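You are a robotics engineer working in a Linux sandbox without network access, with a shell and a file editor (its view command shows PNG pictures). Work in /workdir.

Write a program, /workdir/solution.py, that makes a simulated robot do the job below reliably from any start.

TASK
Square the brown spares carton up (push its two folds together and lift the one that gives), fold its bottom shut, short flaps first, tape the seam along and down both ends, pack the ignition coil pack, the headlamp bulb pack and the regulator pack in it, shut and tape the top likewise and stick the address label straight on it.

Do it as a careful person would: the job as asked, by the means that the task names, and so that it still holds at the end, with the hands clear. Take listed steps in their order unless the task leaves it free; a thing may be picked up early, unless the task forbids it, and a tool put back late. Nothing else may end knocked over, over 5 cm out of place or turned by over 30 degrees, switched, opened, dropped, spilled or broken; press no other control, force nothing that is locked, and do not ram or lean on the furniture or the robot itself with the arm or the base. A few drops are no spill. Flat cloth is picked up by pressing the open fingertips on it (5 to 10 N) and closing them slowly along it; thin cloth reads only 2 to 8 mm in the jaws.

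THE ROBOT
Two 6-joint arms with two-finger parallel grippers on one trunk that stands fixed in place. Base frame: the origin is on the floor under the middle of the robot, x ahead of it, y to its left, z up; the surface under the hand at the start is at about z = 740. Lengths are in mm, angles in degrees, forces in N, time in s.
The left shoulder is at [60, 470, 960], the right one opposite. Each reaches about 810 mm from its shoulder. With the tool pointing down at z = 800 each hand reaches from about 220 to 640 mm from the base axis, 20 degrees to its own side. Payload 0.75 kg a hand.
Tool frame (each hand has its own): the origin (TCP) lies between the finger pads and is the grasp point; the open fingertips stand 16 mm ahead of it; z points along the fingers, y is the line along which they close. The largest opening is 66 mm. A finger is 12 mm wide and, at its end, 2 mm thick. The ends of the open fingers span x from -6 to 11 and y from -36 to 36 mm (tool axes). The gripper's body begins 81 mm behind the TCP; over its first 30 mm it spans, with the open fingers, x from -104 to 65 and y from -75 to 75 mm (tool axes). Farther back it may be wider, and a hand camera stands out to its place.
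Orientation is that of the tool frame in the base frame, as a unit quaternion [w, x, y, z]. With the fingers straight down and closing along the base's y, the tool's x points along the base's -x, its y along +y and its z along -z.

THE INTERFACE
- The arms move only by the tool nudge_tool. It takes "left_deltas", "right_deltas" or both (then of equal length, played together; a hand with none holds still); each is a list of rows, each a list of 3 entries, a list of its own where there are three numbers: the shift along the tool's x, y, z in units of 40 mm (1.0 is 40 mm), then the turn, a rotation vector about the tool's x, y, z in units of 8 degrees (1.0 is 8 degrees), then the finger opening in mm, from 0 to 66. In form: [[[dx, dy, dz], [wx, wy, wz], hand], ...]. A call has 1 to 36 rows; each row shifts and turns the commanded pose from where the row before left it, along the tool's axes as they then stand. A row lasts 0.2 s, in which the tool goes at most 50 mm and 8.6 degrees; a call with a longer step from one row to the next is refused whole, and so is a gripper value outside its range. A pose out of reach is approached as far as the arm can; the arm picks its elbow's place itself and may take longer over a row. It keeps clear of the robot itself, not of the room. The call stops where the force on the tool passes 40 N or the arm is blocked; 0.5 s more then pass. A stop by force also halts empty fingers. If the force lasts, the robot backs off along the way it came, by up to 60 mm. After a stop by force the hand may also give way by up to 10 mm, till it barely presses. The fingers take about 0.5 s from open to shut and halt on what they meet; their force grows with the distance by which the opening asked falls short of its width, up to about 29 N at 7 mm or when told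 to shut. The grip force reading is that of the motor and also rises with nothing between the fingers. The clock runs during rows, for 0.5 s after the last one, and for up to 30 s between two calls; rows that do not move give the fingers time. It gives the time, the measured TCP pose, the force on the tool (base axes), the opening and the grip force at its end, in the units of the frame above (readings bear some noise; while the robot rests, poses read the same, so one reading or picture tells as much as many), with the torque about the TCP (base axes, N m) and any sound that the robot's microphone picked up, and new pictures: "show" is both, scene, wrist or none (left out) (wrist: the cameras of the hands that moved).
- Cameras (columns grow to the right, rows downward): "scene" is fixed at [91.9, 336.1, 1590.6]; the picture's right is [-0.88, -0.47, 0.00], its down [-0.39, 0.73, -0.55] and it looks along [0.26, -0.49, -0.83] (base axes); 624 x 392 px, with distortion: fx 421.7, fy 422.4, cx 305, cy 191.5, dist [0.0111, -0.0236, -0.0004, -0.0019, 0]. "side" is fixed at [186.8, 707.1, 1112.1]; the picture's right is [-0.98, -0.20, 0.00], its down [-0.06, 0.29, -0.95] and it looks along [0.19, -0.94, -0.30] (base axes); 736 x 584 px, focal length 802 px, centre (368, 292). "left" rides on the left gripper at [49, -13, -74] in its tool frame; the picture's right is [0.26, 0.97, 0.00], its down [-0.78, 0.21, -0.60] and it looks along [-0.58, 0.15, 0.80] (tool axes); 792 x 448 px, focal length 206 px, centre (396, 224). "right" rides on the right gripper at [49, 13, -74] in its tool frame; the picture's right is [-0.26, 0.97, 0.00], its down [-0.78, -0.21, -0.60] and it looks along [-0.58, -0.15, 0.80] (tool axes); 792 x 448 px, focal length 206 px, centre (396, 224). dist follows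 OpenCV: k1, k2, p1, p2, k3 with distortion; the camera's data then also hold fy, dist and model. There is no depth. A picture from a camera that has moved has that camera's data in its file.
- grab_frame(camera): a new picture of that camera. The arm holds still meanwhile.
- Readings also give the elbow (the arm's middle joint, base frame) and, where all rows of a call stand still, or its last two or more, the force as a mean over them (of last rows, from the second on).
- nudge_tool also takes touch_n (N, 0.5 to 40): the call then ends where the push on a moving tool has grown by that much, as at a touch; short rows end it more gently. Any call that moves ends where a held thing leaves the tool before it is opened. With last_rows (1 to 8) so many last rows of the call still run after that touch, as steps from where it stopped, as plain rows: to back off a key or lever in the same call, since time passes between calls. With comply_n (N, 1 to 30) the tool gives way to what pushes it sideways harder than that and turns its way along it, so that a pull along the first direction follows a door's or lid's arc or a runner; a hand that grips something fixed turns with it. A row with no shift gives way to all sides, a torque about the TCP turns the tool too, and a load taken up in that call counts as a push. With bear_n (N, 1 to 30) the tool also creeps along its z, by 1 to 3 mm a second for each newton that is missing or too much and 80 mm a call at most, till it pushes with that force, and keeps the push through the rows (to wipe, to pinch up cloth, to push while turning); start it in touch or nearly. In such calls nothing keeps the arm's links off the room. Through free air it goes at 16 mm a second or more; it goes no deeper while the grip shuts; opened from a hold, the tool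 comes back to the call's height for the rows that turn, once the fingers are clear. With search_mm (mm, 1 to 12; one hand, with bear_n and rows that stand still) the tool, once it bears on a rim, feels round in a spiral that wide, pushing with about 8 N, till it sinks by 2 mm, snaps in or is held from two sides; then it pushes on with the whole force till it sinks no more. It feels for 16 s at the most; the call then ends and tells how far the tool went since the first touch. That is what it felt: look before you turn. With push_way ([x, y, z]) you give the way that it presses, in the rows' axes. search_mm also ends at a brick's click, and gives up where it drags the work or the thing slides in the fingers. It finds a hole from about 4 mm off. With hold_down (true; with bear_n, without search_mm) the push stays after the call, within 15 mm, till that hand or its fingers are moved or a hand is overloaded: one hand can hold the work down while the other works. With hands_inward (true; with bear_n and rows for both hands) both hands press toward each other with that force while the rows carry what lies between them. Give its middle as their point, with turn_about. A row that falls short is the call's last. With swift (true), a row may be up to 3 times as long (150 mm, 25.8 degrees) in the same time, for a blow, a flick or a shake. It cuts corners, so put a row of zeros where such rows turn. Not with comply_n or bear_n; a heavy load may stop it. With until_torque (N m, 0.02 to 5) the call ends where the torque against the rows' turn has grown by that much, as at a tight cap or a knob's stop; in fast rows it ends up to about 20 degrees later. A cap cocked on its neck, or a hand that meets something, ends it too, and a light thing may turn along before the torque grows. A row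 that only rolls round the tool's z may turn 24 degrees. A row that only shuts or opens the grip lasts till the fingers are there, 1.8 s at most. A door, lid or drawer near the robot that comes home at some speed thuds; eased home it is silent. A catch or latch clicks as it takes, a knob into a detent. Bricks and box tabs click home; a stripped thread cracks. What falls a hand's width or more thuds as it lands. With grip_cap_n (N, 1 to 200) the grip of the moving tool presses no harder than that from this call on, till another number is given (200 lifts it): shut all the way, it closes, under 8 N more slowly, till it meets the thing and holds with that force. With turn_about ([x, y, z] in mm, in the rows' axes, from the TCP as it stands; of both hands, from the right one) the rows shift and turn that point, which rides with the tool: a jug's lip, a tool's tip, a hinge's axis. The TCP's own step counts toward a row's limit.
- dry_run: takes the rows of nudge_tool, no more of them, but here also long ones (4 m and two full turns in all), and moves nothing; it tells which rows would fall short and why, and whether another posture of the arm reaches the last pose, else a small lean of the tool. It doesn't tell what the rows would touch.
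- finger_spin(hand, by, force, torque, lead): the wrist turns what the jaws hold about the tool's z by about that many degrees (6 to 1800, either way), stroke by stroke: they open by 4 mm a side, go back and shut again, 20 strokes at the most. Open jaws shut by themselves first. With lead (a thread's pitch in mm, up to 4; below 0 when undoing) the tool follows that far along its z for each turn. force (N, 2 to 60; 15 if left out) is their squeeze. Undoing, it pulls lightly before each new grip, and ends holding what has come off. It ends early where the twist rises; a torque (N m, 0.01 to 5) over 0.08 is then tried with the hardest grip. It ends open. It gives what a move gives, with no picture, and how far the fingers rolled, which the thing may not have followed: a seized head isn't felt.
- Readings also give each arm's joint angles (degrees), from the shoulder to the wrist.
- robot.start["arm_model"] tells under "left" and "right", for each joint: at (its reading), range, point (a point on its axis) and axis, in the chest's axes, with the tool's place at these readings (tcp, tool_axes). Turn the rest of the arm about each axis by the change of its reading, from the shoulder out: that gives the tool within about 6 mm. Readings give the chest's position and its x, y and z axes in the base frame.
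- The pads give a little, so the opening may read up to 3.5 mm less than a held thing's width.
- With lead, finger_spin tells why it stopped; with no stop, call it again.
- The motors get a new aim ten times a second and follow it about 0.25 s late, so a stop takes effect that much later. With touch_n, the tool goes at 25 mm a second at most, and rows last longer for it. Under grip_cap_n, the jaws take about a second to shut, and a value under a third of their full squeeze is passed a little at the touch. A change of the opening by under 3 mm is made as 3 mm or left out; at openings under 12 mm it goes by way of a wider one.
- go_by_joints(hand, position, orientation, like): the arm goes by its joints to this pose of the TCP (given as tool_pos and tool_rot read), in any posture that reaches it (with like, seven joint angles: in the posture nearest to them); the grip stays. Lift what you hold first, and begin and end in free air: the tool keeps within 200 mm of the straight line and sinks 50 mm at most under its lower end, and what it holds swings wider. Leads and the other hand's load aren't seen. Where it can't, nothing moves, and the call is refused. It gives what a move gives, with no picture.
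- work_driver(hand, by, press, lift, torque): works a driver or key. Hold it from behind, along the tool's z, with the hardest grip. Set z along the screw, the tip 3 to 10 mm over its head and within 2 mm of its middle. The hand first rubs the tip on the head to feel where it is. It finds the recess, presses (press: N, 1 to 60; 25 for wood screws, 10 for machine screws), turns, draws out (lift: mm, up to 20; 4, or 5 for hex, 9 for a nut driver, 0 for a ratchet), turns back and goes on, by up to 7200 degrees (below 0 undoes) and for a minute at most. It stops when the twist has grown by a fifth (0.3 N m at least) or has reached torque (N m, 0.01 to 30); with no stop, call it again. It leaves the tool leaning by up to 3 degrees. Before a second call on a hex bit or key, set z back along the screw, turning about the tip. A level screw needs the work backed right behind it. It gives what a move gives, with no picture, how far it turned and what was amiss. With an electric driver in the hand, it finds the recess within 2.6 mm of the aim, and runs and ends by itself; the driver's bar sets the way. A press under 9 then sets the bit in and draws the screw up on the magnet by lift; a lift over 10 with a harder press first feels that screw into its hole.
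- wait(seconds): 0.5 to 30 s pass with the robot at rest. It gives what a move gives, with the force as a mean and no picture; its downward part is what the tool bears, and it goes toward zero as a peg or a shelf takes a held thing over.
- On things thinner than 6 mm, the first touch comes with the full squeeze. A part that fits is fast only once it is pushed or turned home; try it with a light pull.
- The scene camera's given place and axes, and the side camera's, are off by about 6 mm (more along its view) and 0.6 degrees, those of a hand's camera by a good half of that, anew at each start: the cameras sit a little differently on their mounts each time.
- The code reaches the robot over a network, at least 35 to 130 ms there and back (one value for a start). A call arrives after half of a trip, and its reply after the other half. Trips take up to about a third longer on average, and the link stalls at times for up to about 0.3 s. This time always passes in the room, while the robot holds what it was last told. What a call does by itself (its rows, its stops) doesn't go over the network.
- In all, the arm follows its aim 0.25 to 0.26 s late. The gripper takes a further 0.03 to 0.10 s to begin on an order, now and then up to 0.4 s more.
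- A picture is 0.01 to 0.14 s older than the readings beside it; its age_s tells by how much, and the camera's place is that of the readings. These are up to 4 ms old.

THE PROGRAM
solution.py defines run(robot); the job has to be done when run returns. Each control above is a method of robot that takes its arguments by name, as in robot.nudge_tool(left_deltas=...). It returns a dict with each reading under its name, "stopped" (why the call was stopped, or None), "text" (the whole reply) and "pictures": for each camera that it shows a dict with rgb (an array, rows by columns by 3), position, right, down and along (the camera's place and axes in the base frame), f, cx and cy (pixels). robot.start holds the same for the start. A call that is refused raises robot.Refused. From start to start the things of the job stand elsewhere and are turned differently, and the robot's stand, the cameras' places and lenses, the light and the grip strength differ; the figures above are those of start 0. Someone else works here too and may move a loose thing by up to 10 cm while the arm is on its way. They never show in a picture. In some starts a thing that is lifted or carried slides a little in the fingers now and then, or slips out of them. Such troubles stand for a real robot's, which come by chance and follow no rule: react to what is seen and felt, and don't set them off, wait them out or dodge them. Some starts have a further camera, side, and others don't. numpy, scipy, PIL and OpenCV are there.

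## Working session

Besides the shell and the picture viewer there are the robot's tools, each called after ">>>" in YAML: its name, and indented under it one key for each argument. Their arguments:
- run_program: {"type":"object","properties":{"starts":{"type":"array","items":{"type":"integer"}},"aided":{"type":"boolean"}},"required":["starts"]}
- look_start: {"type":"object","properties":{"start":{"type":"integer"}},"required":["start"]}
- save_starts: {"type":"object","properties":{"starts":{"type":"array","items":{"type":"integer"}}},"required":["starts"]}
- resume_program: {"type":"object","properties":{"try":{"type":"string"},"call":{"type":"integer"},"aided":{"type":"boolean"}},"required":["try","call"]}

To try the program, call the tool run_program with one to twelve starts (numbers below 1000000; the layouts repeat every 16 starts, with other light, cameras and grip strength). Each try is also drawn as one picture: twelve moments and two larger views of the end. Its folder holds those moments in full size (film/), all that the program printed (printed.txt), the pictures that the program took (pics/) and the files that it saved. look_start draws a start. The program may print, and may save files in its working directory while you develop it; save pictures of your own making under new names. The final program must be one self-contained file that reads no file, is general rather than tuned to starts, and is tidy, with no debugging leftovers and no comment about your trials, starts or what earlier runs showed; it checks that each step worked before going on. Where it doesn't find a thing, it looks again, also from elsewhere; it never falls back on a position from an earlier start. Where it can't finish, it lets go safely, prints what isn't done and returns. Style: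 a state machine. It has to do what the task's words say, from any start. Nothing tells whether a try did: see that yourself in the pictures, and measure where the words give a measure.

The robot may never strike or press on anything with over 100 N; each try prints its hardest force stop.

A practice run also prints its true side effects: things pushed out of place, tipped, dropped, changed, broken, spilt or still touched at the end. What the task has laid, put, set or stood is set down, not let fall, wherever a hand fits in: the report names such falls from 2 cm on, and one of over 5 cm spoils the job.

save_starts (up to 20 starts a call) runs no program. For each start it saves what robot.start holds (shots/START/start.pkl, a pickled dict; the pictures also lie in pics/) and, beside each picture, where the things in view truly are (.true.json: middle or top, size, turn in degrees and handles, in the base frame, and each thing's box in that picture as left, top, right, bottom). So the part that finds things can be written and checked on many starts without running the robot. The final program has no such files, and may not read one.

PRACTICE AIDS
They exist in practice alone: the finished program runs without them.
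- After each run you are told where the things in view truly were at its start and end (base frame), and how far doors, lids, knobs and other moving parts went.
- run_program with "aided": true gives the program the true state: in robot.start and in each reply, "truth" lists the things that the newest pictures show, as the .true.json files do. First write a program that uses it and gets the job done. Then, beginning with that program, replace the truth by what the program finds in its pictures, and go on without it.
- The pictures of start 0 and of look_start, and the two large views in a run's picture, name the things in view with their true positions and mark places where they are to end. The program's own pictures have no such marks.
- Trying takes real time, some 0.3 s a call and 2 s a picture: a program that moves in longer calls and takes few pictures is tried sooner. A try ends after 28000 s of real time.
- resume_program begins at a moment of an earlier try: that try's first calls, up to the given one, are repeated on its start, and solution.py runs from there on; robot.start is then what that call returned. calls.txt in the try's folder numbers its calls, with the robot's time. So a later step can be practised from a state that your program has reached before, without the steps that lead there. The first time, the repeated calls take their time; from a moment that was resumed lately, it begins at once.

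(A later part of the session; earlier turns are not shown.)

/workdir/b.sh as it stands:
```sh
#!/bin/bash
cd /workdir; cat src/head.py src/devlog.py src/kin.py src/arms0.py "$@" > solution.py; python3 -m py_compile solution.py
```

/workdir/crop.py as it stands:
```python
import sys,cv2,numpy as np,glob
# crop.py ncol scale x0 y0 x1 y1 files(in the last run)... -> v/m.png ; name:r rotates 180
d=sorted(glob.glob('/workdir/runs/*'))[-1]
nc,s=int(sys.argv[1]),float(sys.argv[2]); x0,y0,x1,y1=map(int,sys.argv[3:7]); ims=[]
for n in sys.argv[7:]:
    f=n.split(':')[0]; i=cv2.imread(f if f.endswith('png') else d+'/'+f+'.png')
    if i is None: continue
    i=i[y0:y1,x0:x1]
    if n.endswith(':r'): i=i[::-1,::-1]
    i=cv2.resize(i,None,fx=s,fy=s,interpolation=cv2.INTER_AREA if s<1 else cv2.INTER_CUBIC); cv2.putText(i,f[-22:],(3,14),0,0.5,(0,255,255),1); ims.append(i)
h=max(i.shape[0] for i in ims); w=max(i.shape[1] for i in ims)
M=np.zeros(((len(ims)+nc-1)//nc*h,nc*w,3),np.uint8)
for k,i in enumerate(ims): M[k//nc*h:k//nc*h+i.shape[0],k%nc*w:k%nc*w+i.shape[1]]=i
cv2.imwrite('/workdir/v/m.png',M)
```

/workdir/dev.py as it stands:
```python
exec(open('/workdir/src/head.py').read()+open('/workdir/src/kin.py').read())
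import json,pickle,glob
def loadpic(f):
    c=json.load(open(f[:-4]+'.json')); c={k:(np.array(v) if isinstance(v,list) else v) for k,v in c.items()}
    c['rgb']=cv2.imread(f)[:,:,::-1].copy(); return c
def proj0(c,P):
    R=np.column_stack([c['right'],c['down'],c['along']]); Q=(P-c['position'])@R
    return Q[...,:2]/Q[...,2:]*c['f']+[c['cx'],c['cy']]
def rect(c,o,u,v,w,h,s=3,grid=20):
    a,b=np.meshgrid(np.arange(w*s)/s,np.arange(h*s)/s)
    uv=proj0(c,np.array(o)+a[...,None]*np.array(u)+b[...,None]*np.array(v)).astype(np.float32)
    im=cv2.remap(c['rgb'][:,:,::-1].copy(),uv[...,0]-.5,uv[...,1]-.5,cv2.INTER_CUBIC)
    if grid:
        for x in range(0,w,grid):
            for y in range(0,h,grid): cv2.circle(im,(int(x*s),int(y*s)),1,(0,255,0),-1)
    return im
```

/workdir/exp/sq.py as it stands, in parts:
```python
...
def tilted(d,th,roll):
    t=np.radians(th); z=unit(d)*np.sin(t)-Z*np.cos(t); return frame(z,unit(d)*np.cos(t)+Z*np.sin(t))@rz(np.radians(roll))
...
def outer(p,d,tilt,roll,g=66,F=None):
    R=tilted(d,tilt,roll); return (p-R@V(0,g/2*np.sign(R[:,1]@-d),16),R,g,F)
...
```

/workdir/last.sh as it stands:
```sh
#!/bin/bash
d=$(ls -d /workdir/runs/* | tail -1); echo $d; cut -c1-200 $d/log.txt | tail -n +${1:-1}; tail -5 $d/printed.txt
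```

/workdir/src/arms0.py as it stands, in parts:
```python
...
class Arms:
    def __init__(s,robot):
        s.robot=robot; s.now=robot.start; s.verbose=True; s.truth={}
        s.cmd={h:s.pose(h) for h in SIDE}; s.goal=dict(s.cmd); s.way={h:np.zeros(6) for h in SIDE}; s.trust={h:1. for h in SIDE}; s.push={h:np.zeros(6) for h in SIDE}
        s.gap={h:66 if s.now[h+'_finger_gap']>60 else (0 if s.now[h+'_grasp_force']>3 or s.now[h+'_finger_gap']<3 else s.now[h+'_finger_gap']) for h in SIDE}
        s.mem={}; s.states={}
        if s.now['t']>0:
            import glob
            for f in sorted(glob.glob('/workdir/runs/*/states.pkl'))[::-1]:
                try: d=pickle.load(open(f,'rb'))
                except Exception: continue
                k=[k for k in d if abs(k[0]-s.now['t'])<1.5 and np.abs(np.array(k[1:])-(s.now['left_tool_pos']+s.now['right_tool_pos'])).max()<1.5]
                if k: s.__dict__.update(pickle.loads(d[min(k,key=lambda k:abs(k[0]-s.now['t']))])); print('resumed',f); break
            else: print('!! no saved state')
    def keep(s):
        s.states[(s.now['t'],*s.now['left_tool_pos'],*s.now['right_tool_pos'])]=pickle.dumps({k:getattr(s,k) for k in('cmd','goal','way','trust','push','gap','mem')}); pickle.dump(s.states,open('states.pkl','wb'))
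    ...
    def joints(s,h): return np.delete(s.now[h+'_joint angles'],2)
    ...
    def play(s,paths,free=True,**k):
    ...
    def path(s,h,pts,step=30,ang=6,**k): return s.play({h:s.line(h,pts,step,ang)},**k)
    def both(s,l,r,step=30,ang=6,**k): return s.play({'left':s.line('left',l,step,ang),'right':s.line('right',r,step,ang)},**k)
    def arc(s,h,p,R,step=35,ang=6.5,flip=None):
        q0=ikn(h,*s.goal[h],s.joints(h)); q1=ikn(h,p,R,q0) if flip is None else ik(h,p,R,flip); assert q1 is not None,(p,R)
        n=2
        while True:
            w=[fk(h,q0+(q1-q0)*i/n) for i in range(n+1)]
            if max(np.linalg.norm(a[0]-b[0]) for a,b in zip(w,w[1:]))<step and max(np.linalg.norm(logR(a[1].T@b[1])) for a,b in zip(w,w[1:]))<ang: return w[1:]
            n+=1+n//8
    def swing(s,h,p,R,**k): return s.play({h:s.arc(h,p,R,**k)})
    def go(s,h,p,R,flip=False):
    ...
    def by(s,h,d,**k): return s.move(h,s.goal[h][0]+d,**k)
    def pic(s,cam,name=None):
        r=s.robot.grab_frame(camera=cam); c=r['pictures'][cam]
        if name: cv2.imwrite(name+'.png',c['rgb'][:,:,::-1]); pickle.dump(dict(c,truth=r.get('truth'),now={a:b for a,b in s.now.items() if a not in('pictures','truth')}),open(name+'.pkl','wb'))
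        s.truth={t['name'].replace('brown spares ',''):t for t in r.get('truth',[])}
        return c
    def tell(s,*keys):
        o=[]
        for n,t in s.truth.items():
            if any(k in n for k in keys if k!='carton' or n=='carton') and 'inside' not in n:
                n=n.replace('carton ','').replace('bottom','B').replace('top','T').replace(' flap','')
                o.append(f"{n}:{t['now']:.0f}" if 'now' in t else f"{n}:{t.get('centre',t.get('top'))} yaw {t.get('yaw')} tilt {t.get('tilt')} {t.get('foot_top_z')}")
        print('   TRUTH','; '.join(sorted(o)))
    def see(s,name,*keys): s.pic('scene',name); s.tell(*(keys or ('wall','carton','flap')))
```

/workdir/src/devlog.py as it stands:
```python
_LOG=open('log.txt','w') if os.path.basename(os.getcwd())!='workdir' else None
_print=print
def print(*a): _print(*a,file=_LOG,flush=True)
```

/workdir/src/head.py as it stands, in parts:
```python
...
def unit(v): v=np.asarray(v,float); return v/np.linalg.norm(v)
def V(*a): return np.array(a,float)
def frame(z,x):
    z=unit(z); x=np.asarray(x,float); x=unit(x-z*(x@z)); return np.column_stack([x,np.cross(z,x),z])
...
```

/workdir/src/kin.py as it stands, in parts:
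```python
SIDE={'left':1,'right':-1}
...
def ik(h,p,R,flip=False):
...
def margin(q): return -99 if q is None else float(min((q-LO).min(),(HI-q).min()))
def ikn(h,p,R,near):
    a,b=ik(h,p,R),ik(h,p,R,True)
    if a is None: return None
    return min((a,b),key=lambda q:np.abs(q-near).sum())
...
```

```bash
cd /workdir
python3 - <<'E'
s=open('/workdir/src/arms0.py').read()
a=s.index("            for f in sorted(glob.glob");b=s.index("    def keep(s)")
s=s[:a]+'''            best=(9,None,None)
            for f in sorted(glob.glob('/workdir/runs/*/states.pkl'))[::-1]:
                try: d=pickle.load(open(f,'rb'))
                except Exception: continue
                for k in d:
                    e=abs(k[0]-s.now['t'])+np.abs(np.array(k[1:])-(s.now['left_tool_pos']+s.now['right_tool_pos'])).max()
                    if e<best[0]: best=(e,f,d[k])
            print('resumed',best[:2]); s.__dict__.update(pickle.loads(best[2]))
'''+s[b:]
open('/workdir/src/arms0.py','w').write(s)
E
cat > exp/tr.py <<'E'
def parts(th):
    c,s=np.cos(th),np.sin(th); d=V(c,s,0); n=V(s,-c,0)
    W={'front':-75*d-1.75*Y,'back':75*d+1.75*Y,'left':-110*X-1.75*n,'right':110*X+1.75*n}; P={}
    for k,w in W.items():
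        P['carton' if k=='front' else f'carton {k} wall']=w; h=50.5 if k in('front','back') else 47
        P[f'carton {k} top flap']=w+Z*h; P[f'carton {k} bottom flap']=w-Z*h
    return P
def truthbox(T):
    """centre, axes (length: to right wall, width: to back wall, height: to top), wall angle"""
    th=[t['now'] if 'back' not in n else 180-t['now'] for n,t in T.items() if n.endswith('wall')]; th=np.radians(th[0] if th else 90)
    P=parts(th); a=[];b=[]
    for n,t in T.items():
        if n in P: a.append(P[n]); b.append(t['pivot'] if 'flap' in n else t['centre'])
    a=np.array(a);b=np.array(b,float); best=None
    for sg in (1,-1):
        aa=a*[1,1,sg]; R,e=Rot.align_vectors(b-b.mean(0),aa-aa.mean(0))[:2]
        if best is None or e<best[0]-1e-6: best=(e,R.as_matrix()*[1,1,sg],b.mean(0)-R.apply(aa.mean(0)))
    return best[2],best[1],np.degrees(th)
def box(A,name=None,quiet=False):
    T={}
    for cam in ('side','scene'): A.pic(cam,name and name+cam[1]); T.update(A.truth)
    A.truth=T; c,R,th=truthbox(T)
    if not quiet: print('BOX',name,c,'l',np.round(R[:,0],2).tolist(),'h',np.round(R[:,2],2).tolist(),'th',round(th,1)); A.tell('flap')
    return c,R,th
E
cat > exp/tu.py <<'E'
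def overbend(A,hinge,u,top=145):
    R=lambda p,F=None,g=66,tilt=17:outer(p,-u,tilt,-90,g,F)
    def fold(th,r=150): t=np.radians(th); return hinge+r*(u*np.cos(t)+Z*np.sin(t))
    def F(t): return unit(hinge-u*(50+(t-94)*1.8)-fold(t))*9
    A.both([(None,None,None,O)],[R(fold(94),F(94))],free=False)
    A.by('left',-u*10,free=False); A.path('left',[(A.goal['left'][0]-u*20+Z*150,),(V(380,200,1000),tilted(u,10,90))])
    A.path('right',[R(fold(t),F(t)) for t in np.linspace(94,top,20)],free=False); A.see('ob','wall','carton')
    A.path('right',[R(fold(t),F(t)*.3) for t in np.linspace(top,92,14)]+[R(fold(80,165),O),R(fold(75,230))],free=False)
def palm(p,d,r,T=55,F=None):
    t=np.radians(T); R=frame(d*np.sin(t)-r*np.cos(t),-r); return (p-R[:,2]*16-R[:,0]*-5,R,0,F)
def tumble(A,c,u,half,sense,pivot,goal,u2=None,squeeze=5,r0=-45):
    """c: middle of the walls; half: (back,fore,down,up) extents in the turning plane; sense +1: top goes away from the robot"""
    u2=u if u2 is None else u2
    def ax(k):
        w=unit(u*(1-k)+u2*k); return w,np.cross(Z,w)*sense
    def at(k,out,F):
        w,f=ax(k); a=k*np.pi/2; e1=f*np.cos(a)-Z*np.sin(a); e2=f*np.sin(a)+Z*np.cos(a)
        low=max(-(e1*s+e2*t)[2] for s in(-half[0],half[1]) for t in(-half[2],half[3]))
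        m=c+(goal-c)*(3*k*k-2*k**3); m[2]=740+low+10*np.sin(2*a); p=m+e1*pivot[0]+e2*pivot[1]
        b=a+np.radians(r0); r=f*np.sin(b)+Z*np.cos(b)
        return [palm(p-w*s*(113.5+out),w*s,r,F=w*s*F) for s in(1,-1)]
    def run(ks,out,F,**k):
        w=[at(q,out,F) for q in ks]; return A.both([a for a,b in w],[b for a,b in w],**k)
    l,r=at(0,30,0)
    A.play({'left':[w+(0,) for w in A.arc('left',l[0]+Z*70,l[1],flip=False)],'right':[w+(0,) for w in A.arc('right',r[0]+Z*70,r[1],flip=False)]})
    run([0],30,0); run([0],0,0,step=8,free=False); run([0],0,squeeze,free=False); box(A,'t0')
    run(np.linspace(0,.5,11)[1:],0,squeeze,free=False); box(A,'t1')
    run(np.linspace(.5,1,11)[1:],0,squeeze,free=False); box(A,'t2')
    l,r=at(1,30,0); A.both([l,(l[0]+Z*60-u2*30,)],[r,(r[0]+Z*60+u2*30,)],step=10); box(A,'t3')
E
cat > exp/e1.py <<'E'
def run(robot):
    A=Arms(robot); u=-Y
    overbend(A,V(388,-360,745),u); c,B,th=box(A,'a')
    tumble(A,c,B[:,0],(126,126,78.5,78.5),1,(-28,0),V(380,-200,0))
E
./b.sh exp/sq.py exp/tr.py exp/tu.py exp/e1.py
cat > chk.py <<'E'
from dev import *
O=np.zeros(3)
exec(open('exp/tu.py').read())
u=-Y;f=X
for c,b in((V(360,-249,818),-45),(V(370,-225,880),0),(V(380,-200,894),45)):
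    r=f*np.sin(np.radians(b))+Z*np.cos(np.radians(b))
    for h,s in SIDE.items():
        w=palm(c-u*s*113,u*s,r); print(b,h,ik(h,*w[:2]),ik(h,*w[:2],True))
E
python3 chk.py
```

```text
-45 left [ 63.2  48.5  86.2 178.8  20.8 130.2] [ 63.2  48.5  86.2  -1.2 -20.8 -49.8]
-45 right [-18.4  26.9 145.9  94.7  65.3 137.2] [-18.4  26.9 145.9 -85.3 -65.3 -42.8]
0 left [ 52.4  41.8  76.9  69.   32.4 -89.4] [  52.4   41.8   76.9 -111.   -32.4   90.6]
0 right [  -8.7   13.8  128.4   61.    67.8 -139.2] [  -8.7   13.8  128.4 -119.   -67.8   40.8]
45 left [ 43.   53.   59.3  72.5  66.6 -54.4] [  43.    53.    59.3 -107.5  -66.6  125.6]
45 right [ -3.2  28.7 107.3  52.7  91.2 -92.1] [  -3.2   28.7  107.3 -127.3  -91.2   87.9]
```

```bash
cd /workdir && python3 - <<'E'
s=open('/workdir/src/arms0.py').read()
s=s.replace("""        n=2
        while True:""","""        n=max(2,int(np.abs(q1-q0).max()/9))
        while True:""")
s=s.replace("    def swing(","""    def branch(s,h,path):
        best=[]
        for flip in (False,True):
            q=ik(h,*path[0][:2],flip); m=margin(q)
            for w in path[1:]:
                if q is None: break
                n=ikn(h,*w[:2],q); m=min(m,margin(n) if n is None or np.abs(n-q).max()<60 else -50); q=n
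            best.append(m)
        if s.verbose: print('branch',h,np.round(best))
        return bool(best[1]>best[0])
    def swing(""")
open('/workdir/src/arms0.py','w').write(s)
s=open('/workdir/exp/tu.py').read()
s=s.replace("""    A.play({'left':[w+(0,) for w in A.arc('left',l[0]+Z*70,l[1],flip=False)],'right':[w+(0,) for w in A.arc('right',r[0]+Z*70,r[1],flip=False)]})
""","""    plan=[at(k,0,0) for k in np.linspace(0,1,21)]
    A.play({h:[w+(0,) for w in A.arc(h,v[0]+Z*150-u*s*40,v[1],flip=A.branch(h,[w[i] for w in plan]))] for i,(h,v,s) in enumerate((('left',l,1),('right',r,-1)))}); print(A.joints('left'),A.joints('right'))
""")
open('/workdir/exp/tu.py','w').write(s)
E
./b.sh exp/sq.py exp/tr.py exp/tu.py exp/e1.py
```

```text
(no output)
```

>>> resume_program:
  try: "020_start0"
  call: 29
  aided: true

```text
start 0: the program ran to its end; ended at 65 s after 23 calls; force stops 1, the hardest at 41 N; side effects: none; picture: runs/023_start0/film.png
truly, at the start (base frame, mm): brown spares carton middle [387.0, -150.0, 742.0], turned -90.0 degrees; ignition coil pack middle [332.0, 198.0, 770.0], turned -90.0 degrees; brown spares carton inside top [342.0, -150.0, 818.0], turned -90.0 degrees; headlamp bulb pack middle [287.0, 90.0, 771.0], turned -90.0 degrees; regulator pack middle [377.0, 90.0, 767.0], turned -90.0 degrees; address label middle [506.0, 120.0, 815.0], turned -90.0 degrees; small goods board middle [332.0, 130.0, 744.0], turned -90.0 degrees; label feeder middle [532.0, 120.0, 777.0], turned -90.0 degrees; brown spares carton left bottom flap middle [302.0, -115.0, 748.0], turned to 0.0 degrees (shut 90.0, open 0.0); brown spares carton front bottom flap middle [298.0, -150.0, 742.0], turned to 0.0 degrees (shut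 90.0, open 0.0); brown spares carton left wall middle [387.0, -115.0, 748.0], turned to 2.0 degrees (shut 90.0, open 0.0); brown spares carton left top flap middle [472.0, -115.0, 748.0], turned to 0.0 degrees (shut 90.0, open 0.0); brown spares carton back bottom flap middle [298.0, -300.0, 751.0], turned to 0.0 degrees (shut 90.0, open 0.0); brown spares carton back wall middle [387.0, -300.0, 751.0], turned to 178.0 degrees (shut 90.0, open 0.0); brown spares carton front top flap middle [476.0, -150.0, 742.0], turned to 0.0 degrees (shut 90.0, open 0.0); brown spares carton back top flap middle [476.0, -300.0, 751.0], turned to 0.0 degrees (shut 90.0, open 0.0)
truly, at the end (base frame, mm): brown spares carton middle [386.0, -260.0, 742.0], turned -91.0 degrees; ignition coil pack middle [332.0, 198.0, 770.0], turned -90.0 degrees; headlamp bulb pack middle [287.0, 90.0, 771.0], turned -90.0 degrees; regulator pack middle [371.0, 86.0, 767.0], turned -87.0 degrees; address label middle [506.0, 120.0, 815.0], turned -90.0 degrees; label feeder middle [532.0, 120.0, 777.0], turned -90.0 degrees; small goods board middle [332.0, 130.0, 744.0], turned -90.0 degrees; red tape gun middle [417.0, -550.0, 769.0], turned 10.0 degrees; brown spares carton left wall middle [388.0, -155.0, 819.0], turned to 84.2 degrees (shut 90.0, open 0.0); brown spares carton left top flap middle [473.0, -157.0, 819.0], turned to 0.0 degrees (shut 90.0, open 0.0); brown spares carton left bottom flap middle [303.0, -154.0, 819.0], turned to 0.0 degrees (shut 90.0, open 0.0); brown spares carton right wall middle [385.0, -379.0, 818.0], turned to 84.2 degrees (shut 90.0, open 0.0); brown spares carton back top flap middle [475.0, -276.0, 895.0], turned to 0.0 degrees (shut 90.0, open 0.0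); brown spares carton back wall middle [386.0, -275.0, 895.0], turned to 95.8 degrees (shut 90.0, open 0.0); brown spares carton right bottom flap middle [300.0, -378.0, 818.0], turned to -0.0 degrees (shut 90.0, open 0.0); brown spares carton back bottom flap middle [297.0, -273.0, 895.0], turned to 0.0 degrees (shut 90.0, open 0.0)
truly, parts that move: brown spares carton left bottom flap turns from 90 (shut) to 0 (open) degrees: 0 at the start, 0 to 0 on the way, 0 at the end; brown spares carton front bottom flap turns from 90 (shut) to 0 (open) degrees: 0 at the start, 0 to 0.1 on the way, 0.1 at the end; brown spares carton left wall turns from 90 (shut) to 0 (open) degrees: 2 at the start, 2 to 135 on the way, 84.2 at the end; brown spares carton left top flap turns from 90 (shut) to 0 (open) degrees: 0 at the start, 0 to 0 on the way, 0 at the end; brown spares carton back bottom flap turns from 90 (shut) to 0 (open) degrees: 0 at the start, 0 to 0 on the way, 0 at the end; brown spares carton back wall turns from 90 (shut) to 0 (open) degrees: 178 at the start, 45 to 178 on the way, 95.8 at the end; brown spares carton front top flap turns from 90 (shut) to 0 (open) degrees: 0 at the start, 0 to 0.2 on the way, 0.2 at the end; brown spares carton back top flap turns from 90 (shut) to 0 (open) degrees: 0 at the start, 0 to 0 on the way, 0 at the end
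```

```bash
cd /workdir && ./last.sh 1; python3 crop.py 3 0.6 0 0 736 584 ai t0i t1i t2i t3i
```

```text
/workdir/runs/023_start0
resumed (np.float64(0.20000000000004547), '/workdir/runs/020_start0/states.pkl')
34.2 l [ 390.4 -128.4  750.3] err [ 3.4  0.7 -1.4] [ 0.2 -0.2  0.2] F [ 0.2  0.4 -0.7] est [-0.5 -0.7  1.3] g 0.0 21.9 
34.2 r [ 388.5 -321.6  920.5] err [0.5 1.1 0.9] [-0.1 -0.3  0.4] F [-1.9  1.3 15.5] est [-0.   2.2 -8.9] g 65.4 0.0 
34.9 l [ 388.5 -122.7  750.1] err [ 1.5 -3.6 -1.6] [-0.2 -0.1  0.1] F [ 10.2 -14.6  -4.4] est [-0.9  2.4  2.9] g 0.0 21.3 
38.9 l [377.8 202.9 999.4] err [-2.2  2.9 -0.6] [-0.2  0.1  0.1] F [ 8.7 -7.1  0.9] est [-0.3  0.4  0.7] g 0.0 21.3 
43.6 r [ 400.6 -217.8  879.9] err [12.6 -7.6 23.9] [ 0.7 -2.5 -0.6] F [8.8 5.1 1.2] est [  6.3  17.  -38.5] g 65.6 0.0 stopped in row 20 (right hand): the force on the tool passed its limit at 41 N (t
   TRUTH back wall:45; carton:[402.0, -240.0, 742.0] yaw -89.0 tilt 0 [740.0, 743.0]; left wall:135; right wall:135
48.3 r [ 386.7 -395.   990.3] err [-1.3 -2.4 -1.8] [0.1 0.2 0.1] F [ 1.1  1.5 -4.8] est [0.2 0.5 0.5] g 66.0 0.1 
BOX a [ 386.2 -267.2  818.5] l [-0.02, -1.0, -0.0] h [1.0, -0.02, 0.0] th 84.2
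   TRUTH back B:0; back T:0; front T:0; right B:-0; right T:-0
branch left [-50.  16.]
branch right [-50.  14.]
52.2 l [429.5  37.  962.5] err [ 71.8 104.3 -10.1] [ 2.6 29.4 35.7] F [0.  1.7 3.3] est [ 119.5 -163.8  -56.7] g 0.0 21.9 
52.2 r [ 517.2 -603.8 1011.4] err [ 165.6 -137.6   39.8] [ -0.9   7.9 -80.7] F [1.5 3.1 3.3] est [ 455.8 -153.2   29.5] g 0.0 23.0 
   >> right hand out of reach, approached as far as the arm can: row 15 (row 15: the arm can't take that pose from this posture; short by 4.0 mm and 4.0 degrees)
[ 51.7  18.8  95.8 -18.4  20.4  -1.2] [-16.   -2.9 122.6 -31.5   1.3 -16.4]
53.9 l [388.2 -16.  825.6] err [31.1 91.3  3.1] [ 2.1 28.  35.4] F [-3.   6.6  5.6] est [ -39.1  -30.7 -179.3] g 0.0 21.2 
53.9 r [ 543.8 -587.3  853.8] err [ 191.6 -161.1   32.1] [ -2.2   8.3 -78. ] F [-7.5 -0.1  3.5] est [-35.5  87.4 141.4] g 0.0 22.9 
55.3 l [403.  -44.5 818. ] err [46.4 92.8 -4.4] [ 2.4 27.5 34.6] F [-3.8  7.8  4.1] est [  19.9 -118.9 -170.2] g 0.0 21.5 
55.3 r [ 575.7 -570.8  855. ] err [ 223.  -174.6   33.2] [ -2.1   7.5 -75.8] F [-8.6 -0.3  3.4] est [-134.3   89.8  190. ] g 0.0 22.7 
56.7 l [406.6 -53.8 825.8] err [50.  83.5  3.4] [ 1.4 26.7 34.2] F [-3.6  8.9  4. ] est [  18.7 -121.5 -168.5] g 0.0 21.3 
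56.7 r [ 578.2 -564.6  852. ] err [ 225.5 -168.4   30.2] [ -0.8   8.1 -75.1] F [-6.9  1.2  3.1] est [-187.3  100.2  217. ] g 0.0 23.5 
BOX t0 [ 386.2 -267.3  818.5] l [-0.02, -1.0, -0.0] h [1.0, -0.02, -0.0] th 84.2
   TRUTH back T:0; front B:0; front T:0; left B:0; left T:0; right T:-0
59.4 l [440.9  -7.9 909.5] err [ 75.6  96.  -10.3] [ 2.1 27.  34.5] F [  8.8 -11.6  -3.8] est [  2.  -64.4  -9. ] g 0.0 22.1 
59.4 r [ 627.6 -567.4  946.5] err [ 266.3 -204.6   27.3] [ -1.3   7.4 -74.1] F [-10.3   3.7  -0.9] est [-275.6   73.9   72.7] g 0.0 22.9 
BOX t1 [ 386.1 -267.2  818.5] l [-0.02, -1.0, -0.0] h [1.0, -0.02, -0.0] th 84.2
   TRUTH back B:0; back T:0; front T:0; left B:0; left T:0; right T:-0
62.2 l [423.2  24.3 893.2] err [37.6 94.9 -4.7] [ 1.6 27.1 34.5] F [-0.6 -0.8  2.4] est [-51.8  -2.2 -11.9] g 0.0 21.6 
62.2 r [ 662.4 -579.8  916.4] err [ 280.8 -250.3   19.1] [ -1.7   7.4 -74.6] F [-12.2   7.1   1.8] est [-130.    88.3  -28.7] g 0.0 22.7 
BOX t2 [ 386.1 -267.2  818.5] l [-0.02, -1.0, -0.0] h [1.0, -0.02, -0.0] th 84.2
   TRUTH back B:0; back T:0; front T:0; left B:0; left T:0; right T:-0
65.2 l [417.9  92.1 944.2] err [ 31.4 102.7 -13.8] [ 2.8 28.3 34.4] F [ 7.7 -5.9 -5. ] est [-43.  -20.  -13.2] g 0.0 21.3 
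65.2 r [ 605.4 -602.2  979.6] err [ 224.7 -212.7   22.5] [ -2.9   7.8 -75.4] F [12.  -6.  -3.9] est [-144.8   95.   -29.4] g 0.0 22.4 
BOX t3 [ 386.3 -267.3  818.5] l [-0.02, -1.0, -0.0] h [1.0, -0.02, -0.0] th 84.2
   TRUTH back T:0; left B:0; left T:0; right B:-0; right T:-0
```

View /workdir/v/m.png

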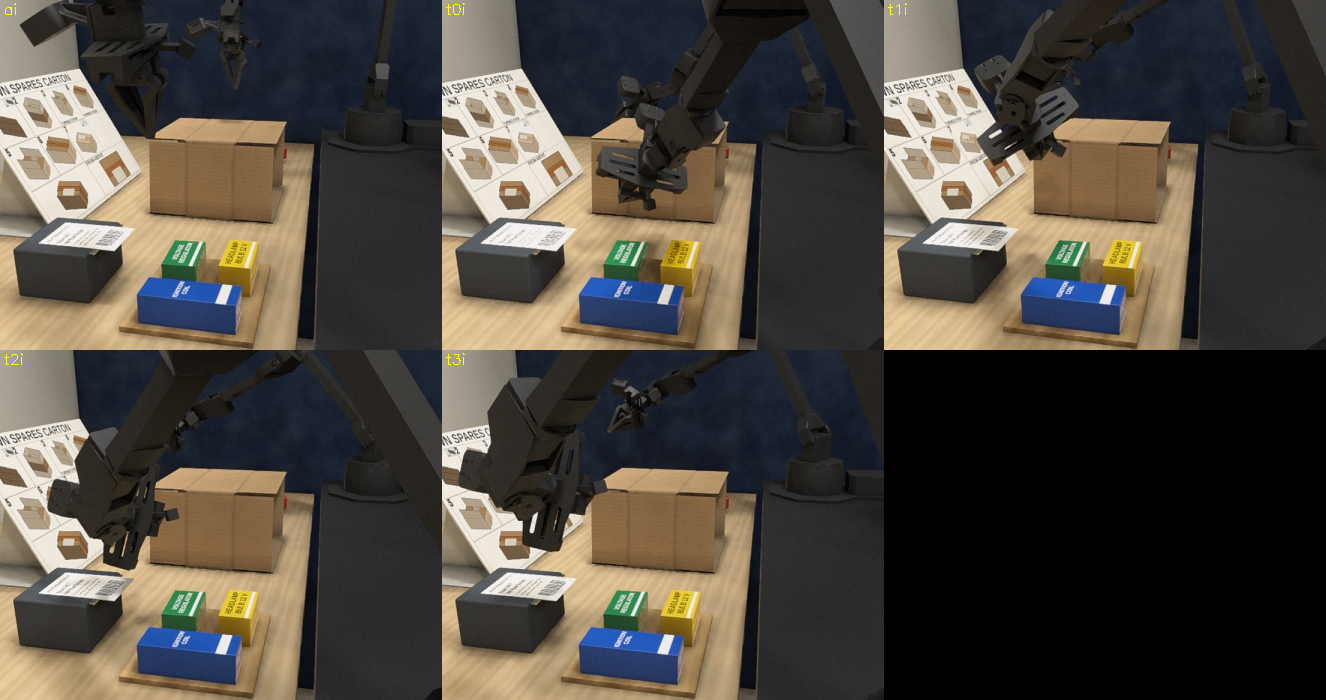

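```bash
cd /workdir && ls && ls exp src runs | head -100
```

```text
__pycache__
b.sh
chk.py
crop.py
dev.py
exp
fitK.py
fitf.py
fitf2.py
fitk.py
last.sh
mont.py
pics
runs
shots
solution.py
src
start0
tools_show.py
up.py
v
exp:
e1.py
e2.py
gun.py
sq.py
tr.py
tu.py

runs:
002_start0
003_start3
004_start0
005_start0
006_start0
007_start0
008_start0
009_start0
010_start0
011_start0
012_start0
013_start0
013_start5
014_start0
015_start0
016_start0
017_start0
017_start16
018_start0
019_start0
020_start0
021_start0
022_start0
023_start0

src:
arms0.py
base0.py
devlog.py
head.py
kin.py
```

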